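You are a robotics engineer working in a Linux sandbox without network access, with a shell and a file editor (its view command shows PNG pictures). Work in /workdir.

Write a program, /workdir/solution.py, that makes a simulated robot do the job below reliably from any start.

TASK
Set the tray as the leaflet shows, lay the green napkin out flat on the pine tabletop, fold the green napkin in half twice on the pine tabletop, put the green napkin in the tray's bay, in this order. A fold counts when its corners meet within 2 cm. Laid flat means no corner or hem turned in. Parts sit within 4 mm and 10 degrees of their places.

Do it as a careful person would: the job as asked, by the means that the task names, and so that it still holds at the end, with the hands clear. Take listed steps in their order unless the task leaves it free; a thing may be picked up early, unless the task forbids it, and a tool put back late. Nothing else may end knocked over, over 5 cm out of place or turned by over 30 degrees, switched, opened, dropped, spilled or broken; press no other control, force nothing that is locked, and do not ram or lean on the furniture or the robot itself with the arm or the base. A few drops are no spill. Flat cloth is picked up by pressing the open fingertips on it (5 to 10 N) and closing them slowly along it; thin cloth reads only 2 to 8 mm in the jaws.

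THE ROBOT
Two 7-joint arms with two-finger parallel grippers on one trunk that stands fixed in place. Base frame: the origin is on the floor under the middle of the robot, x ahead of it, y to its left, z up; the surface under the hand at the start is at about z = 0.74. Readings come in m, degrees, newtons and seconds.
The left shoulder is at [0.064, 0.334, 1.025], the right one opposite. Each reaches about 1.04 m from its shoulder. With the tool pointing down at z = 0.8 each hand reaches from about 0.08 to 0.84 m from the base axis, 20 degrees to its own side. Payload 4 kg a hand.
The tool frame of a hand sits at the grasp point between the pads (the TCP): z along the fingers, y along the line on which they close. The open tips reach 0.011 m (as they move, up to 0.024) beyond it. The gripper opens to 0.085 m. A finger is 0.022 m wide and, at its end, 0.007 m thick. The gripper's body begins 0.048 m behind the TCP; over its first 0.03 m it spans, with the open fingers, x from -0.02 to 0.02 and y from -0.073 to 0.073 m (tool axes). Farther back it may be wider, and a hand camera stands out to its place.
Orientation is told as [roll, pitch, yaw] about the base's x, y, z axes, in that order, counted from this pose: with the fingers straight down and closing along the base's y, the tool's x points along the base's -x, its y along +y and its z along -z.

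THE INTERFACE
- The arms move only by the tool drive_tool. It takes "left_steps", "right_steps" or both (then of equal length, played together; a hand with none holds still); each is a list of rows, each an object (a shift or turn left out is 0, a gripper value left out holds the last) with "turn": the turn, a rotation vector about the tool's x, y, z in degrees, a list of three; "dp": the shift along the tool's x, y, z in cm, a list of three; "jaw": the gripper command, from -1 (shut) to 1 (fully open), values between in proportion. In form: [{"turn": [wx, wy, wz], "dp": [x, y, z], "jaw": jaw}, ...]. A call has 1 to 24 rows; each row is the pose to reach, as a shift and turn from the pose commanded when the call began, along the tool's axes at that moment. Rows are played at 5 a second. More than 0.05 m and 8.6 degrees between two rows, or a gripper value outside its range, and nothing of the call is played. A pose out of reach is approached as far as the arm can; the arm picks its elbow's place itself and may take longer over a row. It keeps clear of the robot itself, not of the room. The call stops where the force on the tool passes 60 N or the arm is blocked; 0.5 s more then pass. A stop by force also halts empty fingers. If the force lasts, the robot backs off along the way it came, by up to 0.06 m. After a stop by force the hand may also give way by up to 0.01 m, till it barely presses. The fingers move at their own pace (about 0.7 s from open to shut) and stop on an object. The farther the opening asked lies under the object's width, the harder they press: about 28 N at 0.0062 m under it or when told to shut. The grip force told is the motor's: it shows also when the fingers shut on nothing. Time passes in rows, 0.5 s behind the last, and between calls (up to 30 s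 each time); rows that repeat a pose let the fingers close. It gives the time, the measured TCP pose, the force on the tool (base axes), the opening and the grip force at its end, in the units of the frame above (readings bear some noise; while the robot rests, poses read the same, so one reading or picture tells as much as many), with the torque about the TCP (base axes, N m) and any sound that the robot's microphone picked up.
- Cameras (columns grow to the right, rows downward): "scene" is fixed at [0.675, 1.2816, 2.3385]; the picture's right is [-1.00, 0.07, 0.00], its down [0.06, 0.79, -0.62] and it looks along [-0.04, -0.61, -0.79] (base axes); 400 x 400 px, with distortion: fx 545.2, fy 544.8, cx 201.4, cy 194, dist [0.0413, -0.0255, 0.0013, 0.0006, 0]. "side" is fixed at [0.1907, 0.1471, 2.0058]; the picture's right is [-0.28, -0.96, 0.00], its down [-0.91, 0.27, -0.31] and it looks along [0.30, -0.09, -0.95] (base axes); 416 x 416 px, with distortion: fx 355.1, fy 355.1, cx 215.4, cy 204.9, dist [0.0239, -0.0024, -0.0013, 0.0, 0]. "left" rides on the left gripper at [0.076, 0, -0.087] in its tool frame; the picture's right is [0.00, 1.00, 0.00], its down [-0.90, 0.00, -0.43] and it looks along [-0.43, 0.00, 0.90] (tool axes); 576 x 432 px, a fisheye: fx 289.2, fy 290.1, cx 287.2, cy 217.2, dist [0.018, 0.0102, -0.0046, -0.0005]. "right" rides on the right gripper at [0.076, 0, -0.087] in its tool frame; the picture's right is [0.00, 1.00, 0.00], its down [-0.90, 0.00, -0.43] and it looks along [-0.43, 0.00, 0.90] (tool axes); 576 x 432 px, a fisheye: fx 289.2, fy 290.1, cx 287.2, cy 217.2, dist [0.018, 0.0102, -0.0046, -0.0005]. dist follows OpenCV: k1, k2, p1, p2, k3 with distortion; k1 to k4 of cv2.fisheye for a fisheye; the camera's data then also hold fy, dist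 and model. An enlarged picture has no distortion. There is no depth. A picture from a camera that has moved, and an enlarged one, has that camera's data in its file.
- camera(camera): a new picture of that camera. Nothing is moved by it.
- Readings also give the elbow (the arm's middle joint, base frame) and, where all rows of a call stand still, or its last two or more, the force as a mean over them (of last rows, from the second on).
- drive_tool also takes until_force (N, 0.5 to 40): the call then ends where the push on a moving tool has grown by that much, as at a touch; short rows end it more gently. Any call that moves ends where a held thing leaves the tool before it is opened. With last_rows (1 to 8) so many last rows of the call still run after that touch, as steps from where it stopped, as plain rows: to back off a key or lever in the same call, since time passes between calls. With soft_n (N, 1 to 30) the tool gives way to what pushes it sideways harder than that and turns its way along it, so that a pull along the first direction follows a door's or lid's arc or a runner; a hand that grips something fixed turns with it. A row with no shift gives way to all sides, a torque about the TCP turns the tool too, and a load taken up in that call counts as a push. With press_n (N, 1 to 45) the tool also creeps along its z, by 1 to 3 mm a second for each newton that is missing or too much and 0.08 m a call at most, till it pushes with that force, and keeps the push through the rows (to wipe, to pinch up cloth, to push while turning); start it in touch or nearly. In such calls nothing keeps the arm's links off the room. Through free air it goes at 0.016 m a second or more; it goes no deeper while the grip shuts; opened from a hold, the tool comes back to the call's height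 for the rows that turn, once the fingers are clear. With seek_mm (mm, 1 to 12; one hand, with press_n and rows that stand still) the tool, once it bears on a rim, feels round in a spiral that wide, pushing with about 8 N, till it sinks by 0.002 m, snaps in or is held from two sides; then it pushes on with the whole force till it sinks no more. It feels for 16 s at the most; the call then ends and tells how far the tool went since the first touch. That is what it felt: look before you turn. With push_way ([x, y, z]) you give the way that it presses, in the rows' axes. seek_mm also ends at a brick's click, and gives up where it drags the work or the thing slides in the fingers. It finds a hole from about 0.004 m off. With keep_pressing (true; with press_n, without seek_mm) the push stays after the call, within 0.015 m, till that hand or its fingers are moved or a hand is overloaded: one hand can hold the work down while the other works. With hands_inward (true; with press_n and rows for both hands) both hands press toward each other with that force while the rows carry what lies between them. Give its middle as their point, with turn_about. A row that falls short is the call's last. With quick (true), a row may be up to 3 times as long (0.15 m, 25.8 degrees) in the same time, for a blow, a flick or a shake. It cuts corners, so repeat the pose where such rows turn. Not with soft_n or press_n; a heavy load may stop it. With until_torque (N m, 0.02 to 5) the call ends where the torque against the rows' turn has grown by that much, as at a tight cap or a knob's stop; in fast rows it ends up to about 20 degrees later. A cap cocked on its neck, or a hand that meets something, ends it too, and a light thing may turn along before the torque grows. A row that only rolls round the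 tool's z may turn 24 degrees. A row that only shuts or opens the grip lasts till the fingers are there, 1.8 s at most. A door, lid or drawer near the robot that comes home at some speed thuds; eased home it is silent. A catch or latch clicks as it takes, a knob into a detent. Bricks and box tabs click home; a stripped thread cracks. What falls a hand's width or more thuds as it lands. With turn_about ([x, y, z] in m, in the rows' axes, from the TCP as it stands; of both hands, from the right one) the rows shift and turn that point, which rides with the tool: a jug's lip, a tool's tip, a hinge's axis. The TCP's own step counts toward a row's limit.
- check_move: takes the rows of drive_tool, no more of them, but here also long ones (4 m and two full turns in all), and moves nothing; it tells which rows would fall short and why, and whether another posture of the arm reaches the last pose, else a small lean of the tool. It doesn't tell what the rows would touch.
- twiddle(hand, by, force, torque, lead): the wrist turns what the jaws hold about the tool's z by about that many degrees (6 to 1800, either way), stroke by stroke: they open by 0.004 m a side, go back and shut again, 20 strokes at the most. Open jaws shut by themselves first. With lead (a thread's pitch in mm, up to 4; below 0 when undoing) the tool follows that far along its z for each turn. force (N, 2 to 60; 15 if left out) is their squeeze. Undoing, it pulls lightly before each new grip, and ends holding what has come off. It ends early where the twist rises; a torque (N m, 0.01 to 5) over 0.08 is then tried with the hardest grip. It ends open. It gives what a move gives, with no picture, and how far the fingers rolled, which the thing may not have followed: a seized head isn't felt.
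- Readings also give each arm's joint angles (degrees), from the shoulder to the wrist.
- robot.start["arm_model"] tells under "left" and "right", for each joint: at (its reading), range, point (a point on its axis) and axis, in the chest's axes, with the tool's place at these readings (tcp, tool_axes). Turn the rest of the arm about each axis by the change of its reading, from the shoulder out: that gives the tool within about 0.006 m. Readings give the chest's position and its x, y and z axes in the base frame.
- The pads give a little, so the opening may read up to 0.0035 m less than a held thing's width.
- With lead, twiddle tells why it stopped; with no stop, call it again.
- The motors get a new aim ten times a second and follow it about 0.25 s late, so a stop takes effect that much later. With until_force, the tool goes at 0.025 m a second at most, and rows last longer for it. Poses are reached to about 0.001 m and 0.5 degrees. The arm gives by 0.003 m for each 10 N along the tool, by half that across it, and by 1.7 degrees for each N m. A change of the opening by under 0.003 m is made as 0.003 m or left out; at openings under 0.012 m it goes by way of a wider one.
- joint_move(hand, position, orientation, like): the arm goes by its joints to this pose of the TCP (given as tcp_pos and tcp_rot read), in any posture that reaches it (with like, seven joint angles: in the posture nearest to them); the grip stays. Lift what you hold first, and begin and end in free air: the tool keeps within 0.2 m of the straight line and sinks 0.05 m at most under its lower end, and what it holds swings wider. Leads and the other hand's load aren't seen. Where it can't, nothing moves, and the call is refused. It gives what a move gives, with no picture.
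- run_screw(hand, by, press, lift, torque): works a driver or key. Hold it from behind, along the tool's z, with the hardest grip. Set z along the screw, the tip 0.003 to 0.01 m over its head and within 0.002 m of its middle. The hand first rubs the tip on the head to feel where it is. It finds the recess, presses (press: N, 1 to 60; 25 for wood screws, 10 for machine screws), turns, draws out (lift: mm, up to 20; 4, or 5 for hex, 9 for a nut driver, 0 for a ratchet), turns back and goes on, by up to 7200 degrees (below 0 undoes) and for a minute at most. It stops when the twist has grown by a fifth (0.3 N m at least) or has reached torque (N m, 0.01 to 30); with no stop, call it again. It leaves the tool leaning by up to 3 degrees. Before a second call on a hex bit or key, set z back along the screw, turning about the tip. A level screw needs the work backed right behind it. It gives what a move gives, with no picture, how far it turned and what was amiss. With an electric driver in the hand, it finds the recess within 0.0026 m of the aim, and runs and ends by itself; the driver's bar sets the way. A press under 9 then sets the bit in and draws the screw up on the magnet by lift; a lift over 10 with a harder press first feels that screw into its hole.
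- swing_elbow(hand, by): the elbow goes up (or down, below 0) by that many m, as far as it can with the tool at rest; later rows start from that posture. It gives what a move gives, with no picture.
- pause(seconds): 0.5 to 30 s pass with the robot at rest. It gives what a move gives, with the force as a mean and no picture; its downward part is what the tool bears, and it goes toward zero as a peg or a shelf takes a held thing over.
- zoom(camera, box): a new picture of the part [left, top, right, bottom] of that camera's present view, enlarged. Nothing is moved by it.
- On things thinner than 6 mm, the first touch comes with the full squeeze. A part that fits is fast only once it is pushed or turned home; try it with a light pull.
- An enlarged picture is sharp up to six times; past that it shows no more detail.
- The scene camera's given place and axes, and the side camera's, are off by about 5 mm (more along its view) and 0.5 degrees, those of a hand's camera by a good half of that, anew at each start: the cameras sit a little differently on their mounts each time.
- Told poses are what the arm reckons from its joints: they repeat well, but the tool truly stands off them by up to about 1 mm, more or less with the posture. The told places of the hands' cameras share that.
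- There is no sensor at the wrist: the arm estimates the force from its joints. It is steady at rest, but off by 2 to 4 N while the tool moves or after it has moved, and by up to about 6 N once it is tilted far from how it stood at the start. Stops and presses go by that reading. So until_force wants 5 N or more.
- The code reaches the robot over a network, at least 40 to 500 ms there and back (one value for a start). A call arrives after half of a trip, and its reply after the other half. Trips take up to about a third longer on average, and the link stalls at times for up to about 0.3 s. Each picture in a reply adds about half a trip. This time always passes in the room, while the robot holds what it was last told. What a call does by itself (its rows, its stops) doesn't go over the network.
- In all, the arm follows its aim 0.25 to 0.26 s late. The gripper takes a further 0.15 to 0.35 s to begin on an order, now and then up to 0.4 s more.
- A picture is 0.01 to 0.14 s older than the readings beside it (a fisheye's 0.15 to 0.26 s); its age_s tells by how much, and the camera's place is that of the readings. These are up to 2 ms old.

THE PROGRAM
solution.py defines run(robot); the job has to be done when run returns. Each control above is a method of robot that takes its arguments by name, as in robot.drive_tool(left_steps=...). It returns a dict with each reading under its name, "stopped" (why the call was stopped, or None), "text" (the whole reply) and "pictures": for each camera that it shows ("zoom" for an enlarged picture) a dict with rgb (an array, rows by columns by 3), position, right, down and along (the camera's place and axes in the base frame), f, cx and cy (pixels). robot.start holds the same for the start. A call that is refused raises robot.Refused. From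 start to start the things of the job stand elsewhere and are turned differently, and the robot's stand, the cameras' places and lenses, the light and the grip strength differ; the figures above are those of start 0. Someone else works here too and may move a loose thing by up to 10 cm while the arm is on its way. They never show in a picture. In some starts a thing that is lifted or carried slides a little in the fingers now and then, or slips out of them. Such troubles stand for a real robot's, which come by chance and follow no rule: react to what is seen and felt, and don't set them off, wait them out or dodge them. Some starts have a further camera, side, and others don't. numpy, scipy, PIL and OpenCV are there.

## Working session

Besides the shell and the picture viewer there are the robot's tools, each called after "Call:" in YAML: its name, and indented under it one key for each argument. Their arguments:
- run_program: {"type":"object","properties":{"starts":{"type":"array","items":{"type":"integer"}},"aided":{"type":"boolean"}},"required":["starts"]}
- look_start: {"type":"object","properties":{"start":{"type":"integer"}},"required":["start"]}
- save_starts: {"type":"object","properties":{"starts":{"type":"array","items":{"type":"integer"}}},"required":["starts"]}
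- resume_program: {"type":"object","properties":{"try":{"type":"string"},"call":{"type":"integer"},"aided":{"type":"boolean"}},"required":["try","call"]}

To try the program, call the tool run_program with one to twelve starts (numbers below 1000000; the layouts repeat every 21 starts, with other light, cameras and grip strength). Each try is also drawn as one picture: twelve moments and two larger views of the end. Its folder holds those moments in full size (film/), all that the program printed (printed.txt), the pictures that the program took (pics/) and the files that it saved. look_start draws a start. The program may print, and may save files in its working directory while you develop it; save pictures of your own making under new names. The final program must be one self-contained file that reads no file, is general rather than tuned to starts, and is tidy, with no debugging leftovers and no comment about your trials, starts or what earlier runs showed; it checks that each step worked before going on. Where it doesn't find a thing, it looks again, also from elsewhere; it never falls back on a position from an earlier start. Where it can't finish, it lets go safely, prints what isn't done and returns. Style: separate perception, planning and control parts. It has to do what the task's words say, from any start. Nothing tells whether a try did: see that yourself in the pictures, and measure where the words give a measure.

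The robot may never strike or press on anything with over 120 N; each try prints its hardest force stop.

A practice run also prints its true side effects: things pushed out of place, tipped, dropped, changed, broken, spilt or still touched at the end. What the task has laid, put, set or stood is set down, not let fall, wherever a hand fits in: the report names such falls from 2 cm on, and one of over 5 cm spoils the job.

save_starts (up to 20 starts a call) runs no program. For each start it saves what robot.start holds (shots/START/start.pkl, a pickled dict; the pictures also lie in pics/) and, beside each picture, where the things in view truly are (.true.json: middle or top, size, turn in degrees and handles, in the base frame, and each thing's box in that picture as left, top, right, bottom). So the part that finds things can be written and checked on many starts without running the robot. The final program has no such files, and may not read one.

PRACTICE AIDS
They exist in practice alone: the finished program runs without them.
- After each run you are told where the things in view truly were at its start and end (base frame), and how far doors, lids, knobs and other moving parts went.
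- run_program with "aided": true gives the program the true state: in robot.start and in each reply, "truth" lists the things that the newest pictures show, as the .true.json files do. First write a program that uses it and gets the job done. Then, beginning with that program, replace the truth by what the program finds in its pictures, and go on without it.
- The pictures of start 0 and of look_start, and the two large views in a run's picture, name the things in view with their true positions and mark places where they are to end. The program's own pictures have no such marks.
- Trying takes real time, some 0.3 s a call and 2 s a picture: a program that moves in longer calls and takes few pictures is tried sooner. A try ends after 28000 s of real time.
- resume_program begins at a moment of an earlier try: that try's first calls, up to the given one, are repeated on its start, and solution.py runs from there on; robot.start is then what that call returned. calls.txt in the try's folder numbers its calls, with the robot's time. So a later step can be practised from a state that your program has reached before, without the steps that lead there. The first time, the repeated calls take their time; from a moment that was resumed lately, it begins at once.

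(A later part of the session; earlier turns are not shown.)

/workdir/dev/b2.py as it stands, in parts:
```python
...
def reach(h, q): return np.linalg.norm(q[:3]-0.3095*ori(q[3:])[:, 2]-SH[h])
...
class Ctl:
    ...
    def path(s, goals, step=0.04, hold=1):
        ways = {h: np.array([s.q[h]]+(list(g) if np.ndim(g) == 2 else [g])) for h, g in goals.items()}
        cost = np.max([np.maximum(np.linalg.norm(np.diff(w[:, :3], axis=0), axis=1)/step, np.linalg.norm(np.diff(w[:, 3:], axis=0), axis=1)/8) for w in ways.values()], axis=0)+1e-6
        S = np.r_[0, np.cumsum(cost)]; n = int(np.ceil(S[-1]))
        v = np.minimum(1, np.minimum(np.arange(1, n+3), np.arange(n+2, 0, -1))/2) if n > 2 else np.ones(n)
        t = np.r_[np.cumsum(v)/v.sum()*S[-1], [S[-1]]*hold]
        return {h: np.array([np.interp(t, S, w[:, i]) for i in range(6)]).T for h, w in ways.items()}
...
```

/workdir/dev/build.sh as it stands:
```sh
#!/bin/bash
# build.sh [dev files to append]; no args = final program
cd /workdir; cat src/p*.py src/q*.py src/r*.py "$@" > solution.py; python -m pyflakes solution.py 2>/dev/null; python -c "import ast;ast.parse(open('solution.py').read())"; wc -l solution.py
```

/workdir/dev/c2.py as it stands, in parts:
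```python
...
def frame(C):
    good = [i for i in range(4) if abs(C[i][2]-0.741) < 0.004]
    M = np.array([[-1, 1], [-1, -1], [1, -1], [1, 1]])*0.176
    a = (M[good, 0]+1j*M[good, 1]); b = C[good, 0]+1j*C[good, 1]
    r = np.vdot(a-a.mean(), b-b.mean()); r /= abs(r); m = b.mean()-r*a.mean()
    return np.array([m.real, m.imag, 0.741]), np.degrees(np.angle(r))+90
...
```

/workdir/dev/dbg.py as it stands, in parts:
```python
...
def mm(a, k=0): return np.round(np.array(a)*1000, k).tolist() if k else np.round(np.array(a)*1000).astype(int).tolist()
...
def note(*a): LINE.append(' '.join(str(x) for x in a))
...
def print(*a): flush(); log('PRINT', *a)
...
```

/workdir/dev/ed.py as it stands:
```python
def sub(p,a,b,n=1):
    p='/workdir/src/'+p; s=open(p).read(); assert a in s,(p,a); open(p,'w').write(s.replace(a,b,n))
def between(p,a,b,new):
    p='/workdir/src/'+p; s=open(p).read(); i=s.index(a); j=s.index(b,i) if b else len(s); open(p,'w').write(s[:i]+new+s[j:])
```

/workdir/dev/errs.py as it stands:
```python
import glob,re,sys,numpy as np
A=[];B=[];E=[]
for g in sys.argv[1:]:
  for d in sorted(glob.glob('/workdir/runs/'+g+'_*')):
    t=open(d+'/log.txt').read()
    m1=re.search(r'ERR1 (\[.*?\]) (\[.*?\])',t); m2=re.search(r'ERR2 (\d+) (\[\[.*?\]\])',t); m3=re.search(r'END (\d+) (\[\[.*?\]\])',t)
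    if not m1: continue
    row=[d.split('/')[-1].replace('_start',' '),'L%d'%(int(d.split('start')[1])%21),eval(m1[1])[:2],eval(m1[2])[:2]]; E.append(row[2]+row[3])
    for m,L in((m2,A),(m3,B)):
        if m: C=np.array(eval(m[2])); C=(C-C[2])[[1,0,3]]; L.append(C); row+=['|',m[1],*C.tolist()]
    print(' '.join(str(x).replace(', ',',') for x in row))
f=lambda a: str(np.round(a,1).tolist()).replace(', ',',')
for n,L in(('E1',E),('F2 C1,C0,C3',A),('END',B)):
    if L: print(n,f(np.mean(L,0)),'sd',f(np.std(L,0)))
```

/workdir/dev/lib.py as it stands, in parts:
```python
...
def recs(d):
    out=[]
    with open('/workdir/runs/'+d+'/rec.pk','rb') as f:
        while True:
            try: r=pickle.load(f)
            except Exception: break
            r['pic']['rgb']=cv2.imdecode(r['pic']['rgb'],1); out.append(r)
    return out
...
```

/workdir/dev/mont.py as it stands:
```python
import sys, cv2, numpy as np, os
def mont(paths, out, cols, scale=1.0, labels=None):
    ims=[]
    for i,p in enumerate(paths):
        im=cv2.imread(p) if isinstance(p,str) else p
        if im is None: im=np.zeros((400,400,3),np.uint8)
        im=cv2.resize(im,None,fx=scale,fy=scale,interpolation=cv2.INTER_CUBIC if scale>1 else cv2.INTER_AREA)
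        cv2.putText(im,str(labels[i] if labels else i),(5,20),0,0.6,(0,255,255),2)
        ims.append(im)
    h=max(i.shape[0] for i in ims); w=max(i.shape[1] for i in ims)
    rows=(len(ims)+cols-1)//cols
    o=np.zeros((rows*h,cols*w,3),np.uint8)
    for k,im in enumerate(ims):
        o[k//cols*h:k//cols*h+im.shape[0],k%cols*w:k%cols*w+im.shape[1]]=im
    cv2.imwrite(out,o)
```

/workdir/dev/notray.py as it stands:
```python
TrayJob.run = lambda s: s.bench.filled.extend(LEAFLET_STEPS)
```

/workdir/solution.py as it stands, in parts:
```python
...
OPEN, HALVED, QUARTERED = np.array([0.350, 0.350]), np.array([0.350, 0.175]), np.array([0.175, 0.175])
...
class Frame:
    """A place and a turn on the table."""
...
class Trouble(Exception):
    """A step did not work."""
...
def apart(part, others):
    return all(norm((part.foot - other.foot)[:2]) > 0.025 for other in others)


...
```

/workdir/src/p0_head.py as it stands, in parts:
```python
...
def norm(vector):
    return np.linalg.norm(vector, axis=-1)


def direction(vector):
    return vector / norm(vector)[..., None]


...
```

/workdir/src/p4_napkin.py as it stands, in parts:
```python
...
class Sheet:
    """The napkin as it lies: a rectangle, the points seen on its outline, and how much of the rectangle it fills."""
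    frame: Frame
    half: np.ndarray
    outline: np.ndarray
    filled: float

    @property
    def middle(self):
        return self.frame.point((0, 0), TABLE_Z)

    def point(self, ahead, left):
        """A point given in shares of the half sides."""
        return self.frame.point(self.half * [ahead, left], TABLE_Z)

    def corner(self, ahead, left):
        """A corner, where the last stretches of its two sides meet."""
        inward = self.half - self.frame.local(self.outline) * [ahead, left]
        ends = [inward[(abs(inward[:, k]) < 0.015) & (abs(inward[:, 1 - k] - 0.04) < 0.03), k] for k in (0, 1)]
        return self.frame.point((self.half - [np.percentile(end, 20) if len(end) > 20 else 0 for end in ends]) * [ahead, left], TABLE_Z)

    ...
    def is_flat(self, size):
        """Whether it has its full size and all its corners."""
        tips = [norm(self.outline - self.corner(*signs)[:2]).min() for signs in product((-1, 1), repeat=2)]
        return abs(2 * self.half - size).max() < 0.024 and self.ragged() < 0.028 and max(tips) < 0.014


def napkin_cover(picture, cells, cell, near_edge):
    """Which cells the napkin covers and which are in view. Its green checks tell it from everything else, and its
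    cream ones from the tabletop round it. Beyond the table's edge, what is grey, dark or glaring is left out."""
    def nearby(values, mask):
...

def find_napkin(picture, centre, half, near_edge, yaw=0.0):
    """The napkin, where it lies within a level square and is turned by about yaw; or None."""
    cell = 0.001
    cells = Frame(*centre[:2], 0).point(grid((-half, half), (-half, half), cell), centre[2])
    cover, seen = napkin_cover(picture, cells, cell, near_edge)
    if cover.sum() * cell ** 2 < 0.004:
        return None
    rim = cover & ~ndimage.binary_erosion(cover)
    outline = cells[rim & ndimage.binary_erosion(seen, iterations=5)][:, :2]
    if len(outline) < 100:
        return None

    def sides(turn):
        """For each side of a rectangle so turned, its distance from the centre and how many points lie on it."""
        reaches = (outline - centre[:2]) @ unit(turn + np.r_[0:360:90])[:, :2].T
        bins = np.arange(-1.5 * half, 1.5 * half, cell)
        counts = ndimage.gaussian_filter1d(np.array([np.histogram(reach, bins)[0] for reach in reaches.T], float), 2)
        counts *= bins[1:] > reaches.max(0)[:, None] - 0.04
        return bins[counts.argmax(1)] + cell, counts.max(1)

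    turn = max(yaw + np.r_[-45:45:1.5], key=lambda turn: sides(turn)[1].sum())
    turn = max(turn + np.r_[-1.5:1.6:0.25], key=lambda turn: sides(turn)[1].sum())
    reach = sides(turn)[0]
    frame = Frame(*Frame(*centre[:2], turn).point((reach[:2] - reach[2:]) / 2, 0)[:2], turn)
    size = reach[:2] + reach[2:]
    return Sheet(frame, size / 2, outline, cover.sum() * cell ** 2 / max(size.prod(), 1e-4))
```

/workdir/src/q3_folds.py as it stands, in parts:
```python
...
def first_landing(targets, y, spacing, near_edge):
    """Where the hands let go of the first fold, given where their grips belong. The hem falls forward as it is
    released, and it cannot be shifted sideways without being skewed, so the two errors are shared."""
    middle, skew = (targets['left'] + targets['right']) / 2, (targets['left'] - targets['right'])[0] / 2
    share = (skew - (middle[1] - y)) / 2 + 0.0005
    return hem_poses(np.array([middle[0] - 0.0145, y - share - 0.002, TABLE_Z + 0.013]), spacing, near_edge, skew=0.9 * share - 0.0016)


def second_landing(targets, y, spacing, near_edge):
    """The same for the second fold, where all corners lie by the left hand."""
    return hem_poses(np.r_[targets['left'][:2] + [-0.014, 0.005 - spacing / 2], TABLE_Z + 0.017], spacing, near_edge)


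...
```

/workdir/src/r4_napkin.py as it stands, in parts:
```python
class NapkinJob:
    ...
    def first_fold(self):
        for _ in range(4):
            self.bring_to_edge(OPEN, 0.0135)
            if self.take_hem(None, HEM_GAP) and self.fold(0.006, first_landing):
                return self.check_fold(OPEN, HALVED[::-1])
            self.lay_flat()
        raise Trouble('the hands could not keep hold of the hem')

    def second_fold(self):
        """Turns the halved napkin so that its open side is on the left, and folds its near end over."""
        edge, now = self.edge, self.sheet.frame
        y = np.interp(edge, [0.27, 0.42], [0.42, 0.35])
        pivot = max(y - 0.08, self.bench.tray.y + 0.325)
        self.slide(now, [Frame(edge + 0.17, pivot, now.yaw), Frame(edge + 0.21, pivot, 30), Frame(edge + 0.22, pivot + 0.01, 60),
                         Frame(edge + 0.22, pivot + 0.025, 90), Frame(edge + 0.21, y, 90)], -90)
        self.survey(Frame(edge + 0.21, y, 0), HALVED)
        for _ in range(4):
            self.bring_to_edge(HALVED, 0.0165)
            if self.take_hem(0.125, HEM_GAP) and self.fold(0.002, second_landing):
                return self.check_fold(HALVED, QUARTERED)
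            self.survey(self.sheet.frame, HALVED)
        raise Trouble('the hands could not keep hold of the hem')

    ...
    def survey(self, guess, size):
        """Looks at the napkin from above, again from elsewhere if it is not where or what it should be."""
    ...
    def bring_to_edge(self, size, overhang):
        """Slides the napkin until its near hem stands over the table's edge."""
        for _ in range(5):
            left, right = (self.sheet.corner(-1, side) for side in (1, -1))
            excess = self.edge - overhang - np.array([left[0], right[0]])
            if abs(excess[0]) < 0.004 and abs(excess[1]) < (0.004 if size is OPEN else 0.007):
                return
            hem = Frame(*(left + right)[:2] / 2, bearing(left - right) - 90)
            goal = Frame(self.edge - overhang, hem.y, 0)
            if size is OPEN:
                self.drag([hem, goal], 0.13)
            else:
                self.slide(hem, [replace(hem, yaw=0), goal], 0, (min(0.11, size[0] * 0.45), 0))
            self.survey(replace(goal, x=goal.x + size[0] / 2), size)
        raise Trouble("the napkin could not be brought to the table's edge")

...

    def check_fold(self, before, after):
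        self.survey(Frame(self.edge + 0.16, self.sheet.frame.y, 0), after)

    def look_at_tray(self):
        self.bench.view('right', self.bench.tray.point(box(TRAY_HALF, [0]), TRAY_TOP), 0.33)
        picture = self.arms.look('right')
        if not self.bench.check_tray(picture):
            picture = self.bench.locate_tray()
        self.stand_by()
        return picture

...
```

```bash
cd /workdir/dev; sed -i 's/C=np.array(eval(m\[2\]));/C=np.array(eval(m[2]))[:,:2];/' errs.py; python - <<'E'
from lib import *
def shear(C):
    u=direction((C[0]+C[3]-C[1]-C[2])[:2]); v=(C[3]+C[2]-C[0]-C[1])[:2]/2
    return '%d(%d,%d,%d,%d)'%(1000*u@v,*[1000*norm(C[a]-C[b]) for a,b in((0,1),(3,2),(0,3),(1,2))])
for d in sorted(glob.glob('/workdir/runs/03[34]_*')):
    d=os.path.basename(d); R=recs(d); row=[]
    for r in R:
        C=[np.array(o['own_corners']) for o in r['truth'] if 'own_corners' in o]
        if r['tag']=='near': break
        if C and r['tag']=='survey': row.append(shear(C[0]))
    if row: print(d[1:3],d[9:],*row[:5])
print(C)
E
```

```text
33 214 -7(354,353,351,350) -6(353,353,349,348) -6(353,354,348,350) -6(354,354,351,346) -5(354,353,351,344)
33 216 -21(346,352,350,332) -4(353,353,340,350) -5(354,352,347,347)
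33 222 -6(352,352,351,350) -5(353,354,347,348) -6(354,351,350,351) -5(353,354,348,350)
33 224 -6(353,352,351,350) -6(353,352,351,350) -6(350,353,350,349) -6(354,352,349,348) -6(352,354,351,345)
33 226 6(353,333,350,346) 6(353,333,350,346) 6(353,333,350,346) 6(353,333,350,346)
34 213 0(351,353,339,350) 0(351,353,339,350) 0(351,353,339,350) 0(351,353,339,350)
34 214 -7(354,353,351,350) -6(353,353,351,348) -5(352,353,350,350) -5(352,353,350,349)
34 215 26(344,353,309,351) -6(354,352,344,349) -6(352,354,349,346)
34 217 -7(353,352,351,350) 8(327,353,349,337) 5(327,354,349,341) 4(330,353,350,344) 5(331,353,347,341)
34 218 -17(344,337,349,323) -7(352,349,345,344) -6(350,346,349,347) -7(350,348,348,343) -6(351,348,348,343)
34 223 -13(351,352,351,340) -6(353,353,339,351) -4(353,352,347,350) -7(354,352,347,350) -5(353,352,349,346)
34 226 6(353,333,350,346) 6(353,333,350,346) -6(352,353,351,347) -7(354,353,349,349) -6(353,354,350,346)
34 227 5(351,352,332,349) -5(352,354,351,340) -5(351,354,348,344) -5(352,353,345,347)
34 228 -6(352,352,349,350) -5(353,354,351,336) -7(352,354,349,345)
34 229 10(352,330,351,343) 10(352,330,351,343) -6(351,353,351,348) -5(353,353,348,352) -5(351,353,350,350)
34 230 -6(353,352,350,350) -5(353,353,350,344) -6(352,353,348,346) -5(353,354,349,343) -5(353,352,349,345)
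[array([[0.304, 0.522, 0.738],
       [0.313, 0.168, 0.74 ],
       [0.654, 0.166, 0.741],
       [0.655, 0.519, 0.741]])]
```

```bash
cd /workdir/dev; python - <<'E'
from ed import *
sub('q3_folds.py',"[-0.014, 0.005 - spacing / 2]","[-0.0115, 0.006 - spacing / 2]")
sub('q3_folds.py',"share - 0.0016)","share - 0.0021)")
sub('p4_napkin.py','''a rectangle, the points seen on its outline, and how much of the rectangle it fills."""''','''a rectangle and the points seen on its outline."""''')
sub('p4_napkin.py',"    filled: float\n","")
between('p4_napkin.py',"    def point(self, ahead, left)","    def corner","")
sub('p4_napkin.py','''def find_napkin(picture, centre, half, near_edge, yaw=0.0):
    """The napkin, where it lies within a level square and is turned by about yaw; or None."""''','''def find_napkin(picture, centre, half, near_edge):
    """The napkin, or as much of it as lies within a level square; or None."""''')
sub('p4_napkin.py',"max(yaw + np.r_[-45:45:1.5],","max(np.r_[-45:45:1.5],")
between('p4_napkin.py',"    size = reach[:2] + reach[2:]",None,"    return Sheet(frame, (reach[:2] + reach[2:]) / 2, outline)\n")
sub('p4_napkin.py','''max(tips) < 0.014
''','''max(tips) < 0.014

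    def mismatch(self, size):
        """About how far the corners of a fold along x are apart. Its longer layer exceeds the size by half of that."""
        return norm(np.maximum(2 * self.half - size, 0) * [2, 1])
''')
sub('r4_napkin.py',"self.check_fold(OPEN, HALVED[::-1])","self.check_fold(HALVED[::-1])")
sub('r4_napkin.py',"self.check_fold(HALVED, QUARTERED)","self.check_fold(QUARTERED)")
between('r4_napkin.py',"    def check_fold","    def look_at_tray",'''    def check_fold(self, size):
        self.survey(Frame(self.edge + 0.16, self.sheet.frame.y, 0), size)
        if self.sheet.mismatch(size) > 0.025:
            raise Trouble("the napkin's corners do not meet")

''')
sub('r4_napkin.py','''        for _ in range(5):
            left, right''','''        for leeway in (0.004, 0.004, 0.004, 0.005, 0.006, 0.007):
            left, right''')
sub('r4_napkin.py',"if abs(excess[0]) < 0.004 and abs(excess[1]) < (0.004 if size is OPEN else 0.007):","if abs(excess[0]) < leeway and abs(excess[1]) < leeway + 0.003 * (size is not OPEN):")
E
cat >> cl.py <<'E'
_fl = first_landing
def first_landing(targets, y, spacing, near_edge):
    note('FL dy', mm((targets['left'][1]+targets['right'][1])/2-y, 1), 'sk', mm((targets['left']-targets['right'])[0]/2, 1), 'dw', mm((targets['left']-targets['right'])[1]-spacing, 1)); return _fl(targets, y, spacing, near_edge)
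E
cd ..; dev/build.sh dev/dbg.py dev/cl.py; python dev/mock.py dbg.py cl.py notray.py 2>&1 | tail -8 | cut -c1-300; dev/build.sh dev/dbg.py dev/cl.py; tail -3 solution.py | cut -c1-100
```

```text
1851 solution.py
    r = f(self, *a, **k)
  File "/tmp/sol.py", line 1570, in survey
    sheet = find_napkin(self.arms.look('left'), middle, max(size) / 2 + 0.18, self.edge)
  File "/workdir/dev/mock.py", line 30, in fake
    return Sheet(f,size/2,f.point(o,0)[:,:2],1)
TypeError: Sheet.__init__() takes 4 positional arguments but 5 were given

end t 2.4000000000000004 cpu 1 elbow y -0.249
1851 solution.py
_fl = first_landing
def first_landing(targets, y, spacing, near_edge):
    note('FL dy', mm((targets['left'][1]+targets['right'][1])/2-y, 1), 'sk', mm((targets['left']-tar
```

```bash
cd /workdir; sed -i 's/\[:,:2\],1)/[:,:2])/' dev/mock.py; python dev/mock.py dbg.py cl.py notray.py 2>&1 | tail -8 | cut -c1-300; dev/build.sh dev/dbg.py dev/cl.py
```

```text
second_fold k8 E253 | S [210, 350] 0 [350, 175] rag 0 ov [-35, -35] E184 | S [158, 350] 0 [350, 175] rag 0 ov [17, 17] cnr -17 hem [2.0, 2.0]  cnr 245 J 53 -20 76 E381 | S [160, 350] 0 [175, 175] rag 0 ov [-73, -73] t102 n79
put_in_bay k13 E215 | S [150, 350] 0 [175, 175] rag 0 ov [-62, -62] E72 E169 | S [70, 350] 0 [175, 175] rag 0 ov [17, 17] cnr -17 hem [2.0, 2.0]  J 53 -20 76 E72 t157 n119
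end t 157.30000000000004 cpu 5 elbow y -0.249
lay_flat k0 E116 | S [190, 240] 20 [350, 350] rag 0 ov [34, -85] E290 | S [210, 350] 0 [350, 350] rag 0 ov [-35, -35] t16 n17
first_fold k2 E233 | S [161, 350] 0 [350, 350] rag 0 ov [14, 14] cnr -14 cnr -14 hem [2.0, 2.0]  cnr 245 cnr 245 FL dy 0.0 sk 0.0 dw -6.0 J 53 -20 76 E404 | S [160, 350] 0 [175, 350] rag 0 ov [-73, -73] t55 n47
second_fold k8 E228 | S [210, 373] 0 [350, 175] rag 0 ov [-35, -35] E171 | S [158, 373] 0 [350, 175] rag 0 ov [17, 17] cnr -17 hem [2.0, 2.0]  cnr 245 J 53 -20 76 E363 | S [160, 373] 0 [175, 175] rag 0 ov [-73, -73] t102 n79
put_in_bay k13 E196 | S [150, 373] 0 [175, 175] rag 0 ov [-62, -62] E159 | S [70, 373] 0 [175, 175] rag 0 ov [17, 17] cnr -17 hem [2.0, 2.0]  J 53 -20 76 t157 n117
end t 157.90000000000003 cpu 7 elbow y -0.249
1851 solution.py
```

Call:
run_program:
  starts: [231,232,233,234,237,238,240,241,242,243,245,251]
  aided: true

```text
start 231: the program ran to its end; ended at 743 s after 343 calls; force stops 0; side effects: none; picture: runs/035_start231/film.png
truly, at the start (base frame, m): copper cup middle [0.554, -0.364, 0.76], turned -65.0 degrees; copper cup middle [0.787, -0.336, 0.76], turned 67.0 degrees; salt shaker middle [0.378, -0.365, 0.769], turned -26.0 degrees; pepper shaker middle [0.375, -0.511, 0.769], turned -60.0 degrees; mini white pumpkin middle [0.466, -0.447, 0.76], turned -93.0 degrees; mini orange pumpkin middle [0.437, -0.367, 0.761], turned -81.0 degrees; thanks card middle [0.695, -0.387, 0.776], turned -85.0 degrees; votive candle middle [0.483, -0.529, 0.774], turned 29.0 degrees; votive candle middle [0.536, -0.445, 0.774], turned 42.0 degrees; green napkin middle [0.523, 0.171, 0.74], its own corners [[0.335, 0.346, 0.741],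 [0.351, -0.007, 0.741], [0.702, 0.003, 0.741], [0.686, 0.355, 0.741]], 100% lying open; pine tabletop top [0.64, 0.0, 0.74], turned -90.0 degrees; tray's bay top [0.484, -0.17, 0.748], turned -90.0 degrees; card block middle [0.695, -0.387, 0.748], turned -85.0 degrees; guest tray middle [0.545, -0.17, 0.753], turned -90.0 degrees; tray leaflet middle [0.849, -0.05, 0.873], turned -90.0 degrees
truly, at the end (base frame, m): copper cup middle [0.682, -0.097, 0.776], turned -75.0 degrees; copper cup middle [0.683, -0.244, 0.776], turned 67.0 degrees; salt shaker middle [0.625, -0.09, 0.785], turned -23.0 degrees; pepper shaker middle [0.626, -0.251, 0.785], turned -60.0 degrees; mini white pumpkin middle [0.625, -0.143, 0.776], turned -89.0 degrees; mini orange pumpkin middle [0.626, -0.203, 0.775], turned 124.0 degrees; thanks card middle [0.687, -0.17, 0.786], turned -90.0 degrees; votive candle middle [0.683, -0.097, 0.794], turned 27.0 degrees; votive candle middle [0.684, -0.244, 0.794], turned 42.0 degrees; green napkin middle [0.487, -0.17, 0.754], its own corners [[0.397, -0.096, 0.751], [0.41, -0.099, 0.75], [0.396, -0.096, 0.75], [0.4, -0.102, 0.753]], 26% lying open; pine tabletop top [0.64, 0.0, 0.74], turned -90.0 degrees; tray's bay top [0.484, -0.17, 0.748], turned -90.0 degrees; guest tray middle [0.545, -0.17, 0.753], turned -90.0 degrees; tray leaflet middle [0.849, -0.05, 0.873], turned -90.0 degrees; card block middle [0.695, -0.387, 0.748], turned -85.0 degrees

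start 232: the program ran to its end; ended at 615 s after 326 calls; force stops 0; side effects: none; picture: runs/035_start232/film.png
truly, at the start (base frame, m): copper cup middle [0.538, -0.326, 0.76], turned -163.0 degrees; copper cup middle [0.67, -0.308, 0.76], turned -92.0 degrees; salt shaker middle [0.78, -0.417, 0.769], turned 62.0 degrees; pepper shaker middle [0.64, -0.226, 0.769], turned -43.0 degrees; mini white pumpkin middle [0.563, -0.245, 0.76], turned 74.0 degrees; mini orange pumpkin middle [0.453, -0.255, 0.761], turned -104.0 degrees; thanks card middle [0.784, -0.288, 0.776], turned -87.0 degrees; votive candle middle [0.454, -0.333, 0.774], turned 83.0 degrees; votive candle middle [0.469, -0.428, 0.774], turned 79.0 degrees; green napkin middle [0.61, 0.215, 0.741], its own corners [[0.467, 0.428, 0.741], [0.403, 0.08, 0.741], [0.747, 0.048, 0.781], [0.81, 0.354, 0.744]], 100% lying open; pine tabletop top [0.69, 0.1, 0.74], turned -90.0 degrees; tray's bay top [0.534, -0.07, 0.748], turned -90.0 degrees; guest tray middle [0.595, -0.07, 0.753], turned -90.0 degrees; card block middle [0.784, -0.288, 0.748], turned -87.0 degrees; tray leaflet middle [0.895, 0.105, 0.873], turned -90.0 degrees
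truly, at the end (base frame, m): copper cup middle [0.733, 0.004, 0.776], turned -172.0 degrees; copper cup middle [0.734, -0.144, 0.776], turned -91.0 degrees; salt shaker middle [0.674, 0.011, 0.785], turned 63.0 degrees; pepper shaker middle [0.676, -0.15, 0.785], turned -43.0 degrees; mini white pumpkin middle [0.676, -0.044, 0.776], turned -90.0 degrees; mini orange pumpkin middle [0.675, -0.098, 0.777], turned -90.0 degrees; thanks card middle [0.737, -0.07, 0.786], turned -90.0 degrees; votive candle middle [0.734, 0.004, 0.794], turned 54.0 degrees; votive candle middle [0.734, -0.144, 0.794], turned 69.0 degrees; green napkin middle [0.54, -0.066, 0.751], its own corners [[0.448, 0.008, 0.75], [0.46, 0.007, 0.75], [0.447, 0.008, 0.749], [0.446, -0.001, 0.753]], 28% lying open; pine tabletop top [0.69, 0.1, 0.74], turned -90.0 degrees; tray's bay top [0.534, -0.07, 0.748], turned -90.0 degrees; guest tray middle [0.595, -0.07, 0.753], turned -90.0 degrees; card block middle [0.782, -0.288, 0.748], turned -87.0 degrees; tray leaflet middle [0.895, 0.105, 0.873], turned -90.0 degrees

start 233: the program ran to its end; ended at 481 s after 256 calls; force stops 0; side effects: none; picture: runs/035_start233/film.png
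truly, at the start (base frame, m): copper cup middle [0.647, -0.184, 0.76], turned 45.0 degrees; copper cup middle [0.679, -0.368, 0.76], turned 62.0 degrees; salt shaker middle [0.57, -0.277, 0.769], turned -19.0 degrees; pepper shaker middle [0.683, -0.275, 0.769], turned 87.0 degrees; mini white pumpkin middle [0.494, -0.308, 0.76], turned -145.0 degrees; mini orange pumpkin middle [0.513, -0.183, 0.761], turned -105.0 degrees; thanks card middle [0.868, -0.248, 0.776], turned -101.0 degrees; votive candle middle [0.728, -0.221, 0.774], turned -90.0 degrees; votive candle middle [0.491, -0.39, 0.774], turned -114.0 degrees; green napkin middle [0.645, 0.318, 0.74], its own corners [[0.477, 0.512, 0.741], [0.455, 0.16, 0.741], [0.805, 0.132, 0.741], [0.827, 0.484, 0.741]], 100% lying open; pine tabletop top [0.74, 0.15, 0.74], turned -90.0 degrees; tray's bay top [0.584, -0.02, 0.748], turned -90.0 degrees; guest tray middle [0.645, -0.02, 0.753], turned -90.0 degrees
truly, at the end (base frame, m): copper cup middle [0.784, 0.054, 0.776], turned 6.0 degrees; copper cup middle [0.783, -0.094, 0.776], turned 62.0 degrees; salt shaker middle [0.725, 0.062, 0.785], turned -28.0 degrees; pepper shaker middle [0.725, -0.1, 0.785], turned 86.0 degrees; mini white pumpkin middle [0.726, 0.008, 0.776], turned -90.0 degrees; mini orange pumpkin middle [0.725, -0.047, 0.777], turned -90.0 degrees; thanks card middle [0.787, -0.02, 0.786], turned -90.0 degrees; votive candle middle [0.784, -0.094, 0.794], turned -92.0 degrees; votive candle middle [0.784, 0.054, 0.794], turned -33.0 degrees; green napkin middle [0.583, 0.39, 0.742], its own corners [[0.662, 0.57, 0.742], [0.667, 0.224, 0.743], [0.673, 0.216, 0.741], [0.661, 0.569, 0.741]], 53% lying open; pine tabletop top [0.74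, 0.15, 0.74], turned -90.0 degrees; tray's bay top [0.584, -0.02, 0.748], turned -90.0 degrees; guest tray middle [0.645, -0.02, 0.753], turned -90.0 degrees; tray leaflet middle [0.949, 0.1, 0.873], turned -90.0 degrees

start 234: the program ran to its end; ended at 562 s after 269 calls; force stops 0; side effects: none; picture: runs/035_start234/film.png
truly, at the start (base frame, m): copper cup middle [0.64, -0.374, 0.76], turned 73.0 degrees; copper cup middle [0.725, -0.387, 0.76], turned -166.0 degrees; salt shaker middle [0.552, -0.313, 0.769], turned 109.0 degrees; pepper shaker middle [0.511, -0.372, 0.769], turned -161.0 degrees; mini white pumpkin middle [0.642, -0.237, 0.76], turned 88.0 degrees; mini orange pumpkin middle [0.547, -0.222, 0.761], turned -93.0 degrees; thanks card middle [0.737, -0.261, 0.776], turned -110.0 degrees; votive candle middle [0.477, -0.278, 0.774], turned -119.0 degrees; votive candle middle [0.967, -0.246, 0.774], turned -9.0 degrees; green napkin middle [0.589, 0.269, 0.74], its own corners [[0.392, 0.416, 0.713], [0.443, 0.069, 0.741], [0.789, 0.126, 0.741], [0.726, 0.473, 0.741]], 100% lying open; pine tabletop top [0.74, 0.1, 0.74], turned -90.0 degrees; tray's bay top [0.584, -0.07, 0.748], turned -90.0 degrees; card block middle [0.737, -0.261, 0.748], turned -110.0 degrees; guest tray middle [0.645, -0.07, 0.753], turned -90.0 degrees
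truly, at the end (base frame, m): copper cup middle [0.783, 0.005, 0.776], turned 73.0 degrees; copper cup middle [0.782, -0.144, 0.776], turned -166.0 degrees; salt shaker middle [0.725, 0.011, 0.785], turned 99.0 degrees; pepper shaker middle [0.726, -0.15, 0.785], turned -161.0 degrees; mini white pumpkin middle [0.725, -0.042, 0.776], turned -90.0 degrees; mini orange pumpkin middle [0.725, -0.098, 0.777], turned -91.0 degrees; thanks card middle [0.787, -0.07, 0.786], turned -90.0 degrees; votive candle middle [0.783, 0.005, 0.794], turned -149.0 degrees; votive candle middle [0.783, -0.144, 0.794], turned -19.0 degrees; green napkin middle [0.513, 0.347, 0.728], its own corners [[0.408, 0.524, 0.641], [0.417, 0.174, 0.649], [0.675, 0.174, 0.741], [0.667, 0.528, 0.741]], 78% lying open; pine tabletop top [0.74, 0.1, 0.74], turned -90.0 degrees; tray's bay top [0.584, -0.07, 0.748], turned -90.0 degrees; guest tray middle [0.645, -0.07, 0.753], turned -90.0 degrees; card block middle [0.736, -0.262, 0.748], turned -110.0 degrees

start 237: the program ran to its end; ended at 722 s after 349 calls; force stops 0; side effects: none; picture: runs/035_start237/film.png
truly, at the start (base frame, m): copper cup middle [0.66, -0.411, 0.76], turned -131.0 degrees; copper cup middle [0.553, -0.497, 0.76], turned 48.0 degrees; salt shaker middle [0.793, -0.544, 0.769], turned 108.0 degrees; pepper shaker middle [0.464, -0.416, 0.769], turned -148.0 degrees; mini white pumpkin middle [0.59, -0.368, 0.76], turned -173.0 degrees; mini orange pumpkin middle [0.425, -0.343, 0.761], turned -82.0 degrees; thanks card middle [0.772, -0.424, 0.776], turned -93.0 degrees; votive candle middle [0.665, -0.321, 0.774], turned 179.0 degrees; votive candle middle [0.652, -0.487,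 0.774], turned 19.0 degrees; green napkin middle [0.556, 0.204, 0.74], its own corners [[0.461, 0.443, 0.741], [0.347, 0.117, 0.703], [0.645, -0.025, 0.741], [0.782, 0.3, 0.741]], 100% lying open; pine tabletop top [0.69, 0.0, 0.74], turned -90.0 degrees; tray's bay top [0.534, -0.17, 0.748], turned -90.0 degrees; guest tray middle [0.595, -0.17, 0.753], turned -90.0 degrees; tray leaflet middle [0.899, -0.05, 0.873], turned -90.0 degrees; card block middle [0.772, -0.424, 0.748], turned -93.0 degrees
truly, at the end (base frame, m): copper cup middle [0.733, -0.243, 0.776], turned -131.0 degrees; copper cup middle [0.733, -0.097, 0.776], turned 47.0 degrees; salt shaker middle [0.677, -0.355, 0.756], turned -51.0 degrees; pepper shaker middle [0.464, -0.416, 0.769], turned -148.0 degrees; mini white pumpkin middle [0.675, -0.143, 0.776], turned -89.0 degrees; mini orange pumpkin middle [0.678, -0.2, 0.776], turned -31.0 degrees; thanks card middle [0.737, -0.17, 0.786], turned -90.0 degrees; votive candle middle [0.733, -0.244, 0.794], turned 179.0 degrees; votive candle middle [0.734, -0.097, 0.794], turned 30.0 degrees; green napkin middle [0.556, 0.204, 0.74], its own corners [[0.461, 0.443, 0.741], [0.347, 0.117, 0.703], [0.645, -0.025, 0.741], [0.782, 0.3, 0.741]], 100% lying open; pine tabletop top [0.69, 0.0, 0.74], turned -90.0 degrees; tray's bay top [0.534, -0.17, 0.748], turned -90.0 degrees; tray leaflet middle [0.899, -0.05, 0.873], turned -90.0 degrees; guest tray middle [0.595, -0.17, 0.753], turned -90.0 degrees

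start 238: the program ran to its end; ended at 716 s after 346 calls; force stops 0; side effects: none; picture: runs/035_start238/film.png
truly, at the start (base frame, m): copper cup middle [0.383, -0.336, 0.76], turned -115.0 degrees; copper cup middle [0.587, -0.254, 0.76], turned 168.0 degrees; salt shaker middle [0.515, -0.292, 0.769], turned 90.0 degrees; pepper shaker middle [0.453, -0.352, 0.769], turned -86.0 degrees; mini white pumpkin middle [0.367, -0.241, 0.76], turned 33.0 degrees; mini orange pumpkin middle [0.459, -0.267, 0.761], turned -92.0 degrees; thanks card middle [0.703, -0.28, 0.776], turned -91.0 degrees; votive candle middle [0.804, -0.21, 0.774], turned 124.0 degrees; votive candle middle [0.613, -0.352, 0.774], turned 24.0 degrees; green napkin middle [0.524, 0.246, 0.74], its own corners [[0.307, 0.384, 0.741], [0.387, 0.04, 0.748], [0.73, 0.112, 0.741], [0.651, 0.456, 0.741]], 100% lying open; pine tabletop top [0.64, 0.1, 0.74], turned -90.0 degrees; tray's bay top [0.484, -0.07, 0.748], turned -90.0 degrees; guest tray middle [0.545, -0.07, 0.753], turned -90.0 degrees; tray leaflet middle [0.849, 0.05, 0.873], turned -90.0 degrees; card block middle [0.703, -0.28, 0.748], turned -91.0 degrees
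truly, at the end (base frame, m): copper cup middle [0.685, 0.003, 0.776], turned 157.0 degrees; copper cup middle [0.682, -0.144, 0.776], turned 165.0 degrees; salt shaker middle [0.628, 0.012, 0.785], turned 90.0 degrees; pepper shaker middle [0.624, -0.149, 0.785], turned -87.0 degrees; mini white pumpkin middle [0.626, -0.041, 0.776], turned -90.0 degrees; mini orange pumpkin middle [0.625, -0.096, 0.777], turned -92.0 degrees; thanks card middle [0.688, -0.07, 0.786], turned -91.0 degrees; votive candle middle [0.682, -0.144, 0.794], turned 83.0 degrees; votive candle middle [0.686, 0.003, 0.794], turned 22.0 degrees; green napkin middle [0.487, -0.064, 0.753], its own corners [[0.403, 0.014, 0.751], [0.402, 0.009, 0.75], [0.398, 0.013, 0.75], [0.398, 0.006, 0.752]], 26% lying open; pine tabletop top [0.64, 0.1, 0.74], turned -90.0 degrees; tray's bay top [0.485, -0.065, 0.748], turned -91.0 degrees; guest tray middle [0.546, -0.066, 0.753], turned -91.0 degrees; card block middle [0.703, -0.28, 0.748], turned -91.0 degrees; tray leaflet middle [0.849, 0.05, 0.873], turned -90.0 degrees

start 240: the program ran to its end; ended at 599 s after 304 calls; force stops 0; side effects: none; picture: runs/035_start240/film.png
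truly, at the start (base frame, m): copper cup middle [0.536, -0.496, 0.76], turned -11.0 degrees; copper cup middle [0.706, -0.47, 0.76], turned -20.0 degrees; salt shaker middle [0.561, -0.399, 0.769], turned -147.0 degrees; pepper shaker middle [0.397, -0.317, 0.769], turned 172.0 degrees; mini white pumpkin middle [0.475, -0.363, 0.76], turned 77.0 degrees; mini orange pumpkin middle [0.459, -0.294, 0.761], turned -85.0 degrees; thanks card middle [0.72, -0.319, 0.776], turned -116.0 degrees; votive candle middle [0.447, -0.439, 0.774], turned -134.0 degrees; votive candle middle [0.53, -0.296, 0.774], turned 135.0 degrees; green napkin middle [0.527, 0.244, 0.74], its own corners [[0.425, 0.48, 0.741], [0.301, 0.151, 0.734], [0.623, 0.018, 0.741], [0.75, 0.348, 0.741]], 100% lying open; pine tabletop top [0.64, 0.05, 0.74], turned -90.0 degrees; tray's bay top [0.484, -0.12, 0.748], turned -90.0 degrees; card block middle [0.72, -0.319, 0.748], turned -116.0 degrees; guest tray middle [0.545, -0.12, 0.753], turned -90.0 degrees; tray leaflet middle [0.841, 0.002, 0.873], turned -90.0 degrees
truly, at the end (base frame, m): copper cup middle [0.684, -0.046, 0.776], turned -12.0 degrees; copper cup middle [0.684, -0.194, 0.776], turned -19.0 degrees; salt shaker middle [0.625, -0.04, 0.785], turned -147.0 degrees; pepper shaker middle [0.625, -0.2, 0.785], turned 172.0 degrees; mini white pumpkin middle [0.624, -0.092, 0.776], turned -89.0 degrees; mini orange pumpkin middle [0.624, -0.148, 0.777], turned -90.0 degrees; thanks card middle [0.687, -0.121, 0.786], turned -89.0 degrees; votive candle middle [0.684, -0.047, 0.794], turned -134.0 degrees; votive candle middle [0.684, -0.194, 0.794], turned 135.0 degrees; green napkin middle [0.491, -0.125, 0.753], its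 own corners [[0.402, -0.047, 0.752], [0.408, -0.051, 0.75], [0.4, -0.049, 0.75], [0.409, -0.059, 0.752]], 26% lying open; pine tabletop top [0.64, 0.05, 0.74], turned -90.0 degrees; tray's bay top [0.484, -0.12, 0.748], turned -90.0 degrees; guest tray middle [0.545, -0.12, 0.753], turned -90.0 degrees; card block middle [0.72, -0.319, 0.748], turned -116.0 degrees; tray leaflet middle [0.841, 0.002, 0.873], turned -90.0 degrees

start 241: the program ran to its end; ended at 663 s after 313 calls; force stops 0; side effects: none; picture: runs/035_start241/film.png
truly, at the start (base frame, m): copper cup middle [0.397, -0.331, 0.76], turned 167.0 degrees; copper cup middle [0.792, -0.293, 0.76], turned 160.0 degrees; salt shaker middle [0.331, -0.376, 0.769], turned 50.0 degrees; pepper shaker middle [0.354, -0.221, 0.769], turned -115.0 degrees; mini white pumpkin middle [0.669, -0.36, 0.76], turned -26.0 degrees; mini orange pumpkin middle [0.487, -0.212, 0.761], turned -82.0 degrees; thanks card middle [0.693, -0.256, 0.776], turned -82.0 degrees; votive candle middle [0.567, -0.215, 0.774], turned -94.0 degrees; votive candle middle [0.424, -0.267, 0.774], turned -180.0 degrees; green napkin middle [0.455, 0.393, 0.74], its own corners [[0.33, 0.617, 0.741], [0.246, 0.276, 0.719], [0.573, 0.177, 0.741], [0.666, 0.518, 0.741]], 100% lying open; pine tabletop top [0.59, 0.15, 0.74], turned -90.0 degrees; tray's bay top [0.434, -0.02, 0.748], turned -90.0 degrees; guest tray middle [0.495, -0.02, 0.753], turned -90.0 degrees; card block middle [0.693, -0.256, 0.748], turned -82.0 degrees; tray leaflet middle [0.793, 0.101, 0.873], turned -91.0 degrees
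truly, at the end (base frame, m): copper cup middle [0.633, 0.053, 0.776], turned 164.0 degrees; copper cup middle [0.634, -0.093, 0.776], turned 160.0 degrees; salt shaker middle [0.576, 0.061, 0.785], turned 50.0 degrees; pepper shaker middle [0.576, -0.1, 0.785], turned -115.0 degrees; mini white pumpkin middle [0.576, 0.007, 0.776], turned -89.0 degrees; mini orange pumpkin middle [0.576, -0.048, 0.777], turned -90.0 degrees; thanks card middle [0.637, -0.021, 0.786], turned -90.0 degrees; votive candle middle [0.634, -0.093, 0.794], turned -94.0 degrees; votive candle middle [0.634, 0.052, 0.794], turned -180.0 degrees; green napkin middle [0.437, -0.025, 0.755], its own corners [[0.354, 0.051, 0.751], [0.354, 0.043, 0.751], [0.351, 0.056, 0.751], [0.354, 0.039, 0.753]], 26% lying open; pine tabletop top [0.59, 0.15, 0.74], turned -90.0 degrees; tray's bay top [0.434, -0.02, 0.748], turned -90.0 degrees; guest tray middle [0.495, -0.02, 0.753], turned -90.0 degrees; card block middle [0.692, -0.256, 0.748], turned -82.0 degrees; tray leaflet middle [0.793, 0.101, 0.873], turned -91.0 degrees

start 242: the program ran to its end; ended at 638 s after 329 calls; force stops 0; side effects: none; picture: runs/035_start242/film.png
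truly, at the start (base frame, m): copper cup middle [0.535, -0.532, 0.76], turned -39.0 degrees; copper cup middle [0.641, -0.358, 0.76], turned -1.0 degrees; salt shaker middle [0.421, -0.343, 0.769], turned -52.0 degrees; pepper shaker middle [0.4, -0.451, 0.769], turned -128.0 degrees; mini white pumpkin middle [0.751, -0.452, 0.76], turned 46.0 degrees; mini orange pumpkin middle [0.506, -0.343, 0.761], turned -93.0 degrees; thanks card middle [0.841, -0.331, 0.776], turned -127.0 degrees; votive candle middle [0.58, -0.35, 0.774], turned -103.0 degrees; votive candle middle [0.644, -0.45, 0.774], turned 24.0 degrees; green napkin middle [0.579, 0.159, 0.74], its own corners [[0.397, 0.34, 0.741], [0.402, -0.013, 0.741], [0.752, -0.015, 0.741], [0.748, 0.338, 0.741]], 100% lying open; pine tabletop top [0.69, 0.0, 0.74], turned -90.0 degrees; tray's bay top [0.534, -0.17, 0.748], turned -90.0 degrees; guest tray middle [0.595, -0.17, 0.753], turned -90.0 degrees
truly, at the end (base frame, m): copper cup middle [0.733, -0.097, 0.776], turned -39.0 degrees; copper cup middle [0.733, -0.244, 0.776], turned -1.0 degrees; salt shaker middle [0.675, -0.09, 0.785], turned -52.0 degrees; pepper shaker middle [0.675, -0.25, 0.785], turned -128.0 degrees; mini white pumpkin middle [0.675, -0.144, 0.776], turned -89.0 degrees; mini orange pumpkin middle [0.674, -0.197, 0.777], turned -91.0 degrees; thanks card middle [0.737, -0.17, 0.786], turned -90.0 degrees; votive candle middle [0.733, -0.097, 0.794], turned -103.0 degrees; votive candle middle [0.734, -0.244, 0.794], turned 24.0 degrees; green napkin middle [0.532, -0.176, 0.752], its own corners [[0.445, -0.102, 0.751], [0.448, -0.098, 0.751], [0.444, -0.094, 0.749], [0.448, -0.108, 0.753]], 27% lying open; pine tabletop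 top [0.69, 0.0, 0.74], turned -90.0 degrees; tray's bay top [0.534, -0.17, 0.748], turned -90.0 degrees; guest tray middle [0.595, -0.17, 0.753], turned -90.0 degrees; tray leaflet middle [0.899, -0.05, 0.873], turned -90.0 degrees

start 243: the program ran to its end; ended at 677 s after 349 calls; force stops 0; side effects: none; picture: runs/035_start243/film.png
truly, at the start (base frame, m): copper cup middle [0.52, -0.454, 0.76], turned -143.0 degrees; copper cup middle [0.72, -0.371, 0.76], turned -10.0 degrees; salt shaker middle [0.535, -0.534, 0.769], turned 126.0 degrees; pepper shaker middle [0.333, -0.546, 0.769], turned -28.0 degrees; mini white pumpkin middle [0.335, -0.467, 0.76], turned 98.0 degrees; mini orange pumpkin middle [0.428, -0.431, 0.761], turned -106.0 degrees; thanks card middle [0.657, -0.466, 0.776], turned -91.0 degrees; votive candle middle [0.443, -0.577, 0.774], turned 81.0 degrees; votive candle middle [0.351, -0.399, 0.774], turned 75.0 degrees; green napkin middle [0.473, 0.18, 0.74], its own corners [[0.313, 0.381, 0.741], [0.277, 0.029, 0.741], [0.625, -0.012, 0.741], [0.661, 0.339, 0.741]], 100% lying open; pine tabletop top [0.59, -0.05, 0.74], turned -90.0 degrees; tray's bay top [0.434, -0.22, 0.748], turned -90.0 degrees; card block middle [0.657, -0.466, 0.748], turned -91.0 degrees; guest tray middle [0.495, -0.22, 0.753], turned -90.0 degrees
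truly, at the end (base frame, m): copper cup middle [0.633, -0.147, 0.776], turned -143.0 degrees; copper cup middle [0.633, -0.293, 0.776], turned -9.0 degrees; salt shaker middle [0.576, -0.14, 0.785], turned 126.0 degrees; pepper shaker middle [0.575, -0.3, 0.785], turned -28.0 degrees; mini white pumpkin middle [0.576, -0.192, 0.776], turned -91.0 degrees; mini orange pumpkin middle [0.575, -0.248, 0.777], turned -91.0 degrees; thanks card middle [0.636, -0.221, 0.786], turned -90.0 degrees; votive candle middle [0.633, -0.293, 0.794], turned 81.0 degrees; votive candle middle [0.633, -0.147, 0.794], turned 75.0 degrees; green napkin middle [0.442, -0.217, 0.753], its own corners [[0.358, -0.142, 0.75], [0.351, -0.156, 0.75], [0.349, -0.149, 0.75], [0.358, -0.151, 0.753]], 26% lying open; pine tabletop top [0.59, -0.05, 0.74], turned -90.0 degrees; tray's bay top [0.434, -0.22, 0.748], turned -90.0 degrees; guest tray middle [0.495, -0.22, 0.753], turned -90.0 degrees; tray leaflet middle [0.799, -0.1, 0.873], turned -90.0 degrees

start 245: the program ran to its end; ended at 710 s after 304 calls; force stops 0; side effects: none; picture: runs/035_start245/film.png
truly, at the start (base frame, m): copper cup middle [0.823, -0.339, 0.76], turned 17.0 degrees; copper cup middle [0.668, -0.323, 0.76], turned -154.0 degrees; salt shaker middle [0.458, -0.374, 0.769], turned 165.0 degrees; pepper shaker middle [0.538, -0.406, 0.769], turned 18.0 degrees; mini white pumpkin middle [0.583, -0.314, 0.76], turned -145.0 degrees; mini orange pumpkin middle [0.517, -0.301, 0.761], turned -81.0 degrees; thanks card middle [0.749, -0.302, 0.776], turned -96.0 degrees; votive candle middle [0.462, -0.507, 0.774], turned 23.0 degrees; votive candle middle [0.672, -0.415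, 0.774], turned 179.0 degrees; green napkin middle [0.616, 0.219, 0.74], its own corners [[0.488, 0.442, 0.741], [0.399, 0.1, 0.741], [0.737, 0.006, 0.741], [0.826, 0.347, 0.741]], 100% lying open; pine tabletop top [0.69, 0.05, 0.74], turned -90.0 degrees; tray's bay top [0.534, -0.12, 0.748], turned -90.0 degrees; guest tray middle [0.595, -0.12, 0.753], turned -90.0 degrees; card block middle [0.749, -0.302, 0.748], turned -96.0 degrees; tray leaflet middle [0.893, -0.025, 0.873], turned -91.0 degrees
truly, at the end (base frame, m): copper cup middle [0.733, -0.194, 0.776], turned 16.0 degrees; copper cup middle [0.732, -0.046, 0.776], turned -154.0 degrees; salt shaker middle [0.675, -0.04, 0.785], turned -174.0 degrees; pepper shaker middle [0.676, -0.201, 0.785], turned 18.0 degrees; mini white pumpkin middle [0.675, -0.093, 0.776], turned -88.0 degrees; mini orange pumpkin middle [0.673, -0.147, 0.777], turned -90.0 degrees; thanks card middle [0.737, -0.12, 0.786], turned -90.0 degrees; votive candle middle [0.733, -0.047, 0.794], turned 23.0 degrees; votive candle middle [0.733, -0.193, 0.794], turned 179.0 degrees; green napkin middle [0.538, -0.121, 0.757], its own corners [[0.451, -0.049, 0.751], [0.459, -0.051, 0.75], [0.447, -0.047, 0.75], [0.459, -0.053, 0.752]], 24% lying open; pine tabletop top [0.69, 0.05, 0.74], turned -90.0 degrees; tray's bay top [0.534, -0.12, 0.748], turned -90.0 degrees; guest tray middle [0.595, -0.12, 0.753], turned -90.0 degrees; card block middle [0.748, -0.302, 0.748], turned -96.0 degrees; tray leaflet middle [0.893, -0.025, 0.873], turned -91.0 degrees

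start 251: the program ran to its end; ended at 176 s after 99 calls; force stops 0; side effects: none; picture: runs/035_start251/film.png
truly, at the start (base frame, m): copper cup middle [0.573, -0.331, 0.76], turned 1.0 degrees; copper cup middle [0.757, -0.292, 0.76], turned -137.0 degrees; salt shaker middle [0.609, -0.273, 0.769], turned -99.0 degrees; pepper shaker middle [0.381, -0.467, 0.769], turned -22.0 degrees; mini white pumpkin middle [0.546, -0.43, 0.76], turned 47.0 degrees; mini orange pumpkin middle [0.444, -0.281, 0.761], turned -120.0 degrees; thanks card middle [0.668, -0.37, 0.776], turned -96.0 degrees; votive candle middle [0.453, -0.359, 0.774], turned 74.0 degrees; votive candle middle [0.379, -0.393, 0.774], turned -136.0 degrees; green napkin middle [0.499, 0.213, 0.74], its own corners [[0.297, 0.371, 0.735], [0.344, 0.021, 0.741], [0.692, 0.062, 0.741], [0.645, 0.411, 0.741]], 100% lying open; pine tabletop top [0.64, 0.05, 0.74], turned -90.0 degrees; tray's bay top [0.484, -0.12, 0.748], turned -90.0 degrees; card block middle [0.668, -0.37, 0.748], turned -96.0 degrees; guest tray middle [0.545, -0.12, 0.753], turned -90.0 degrees
truly, at the end (base frame, m): copper cup middle [0.573, -0.337, 0.76], turned 3.0 degrees; copper cup middle [0.757, -0.292, 0.76], turned -137.0 degrees; salt shaker middle [0.609, -0.273, 0.769], turned -99.0 degrees; pepper shaker middle [0.381, -0.467, 0.769], turned -22.0 degrees; mini white pumpkin middle [0.546, -0.43, 0.76], turned 47.0 degrees; mini orange pumpkin middle [0.444, -0.281, 0.761], turned -120.0 degrees; thanks card middle [0.668, -0.37, 0.776], turned -96.0 degrees; votive candle middle [0.453, -0.359, 0.774], turned 74.0 degrees; votive candle middle [0.379, -0.393, 0.774], turned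 -136.0 degrees; green napkin middle [0.499, 0.213, 0.74], its own corners [[0.297, 0.371, 0.735], [0.344, 0.021, 0.741], [0.692, 0.062, 0.741], [0.645, 0.411, 0.741]], 100% lying open; pine tabletop top [0.64, 0.05, 0.74], turned -90.0 degrees; tray's bay top [0.484, -0.12, 0.748], turned -90.0 degrees; card block middle [0.668, -0.37, 0.748], turned -96.0 degrees; guest tray middle [0.545, -0.12, 0.753], turned -90.0 degrees; tray leaflet middle [0.84, 0.008, 0.873], turned -89.0 degrees
```

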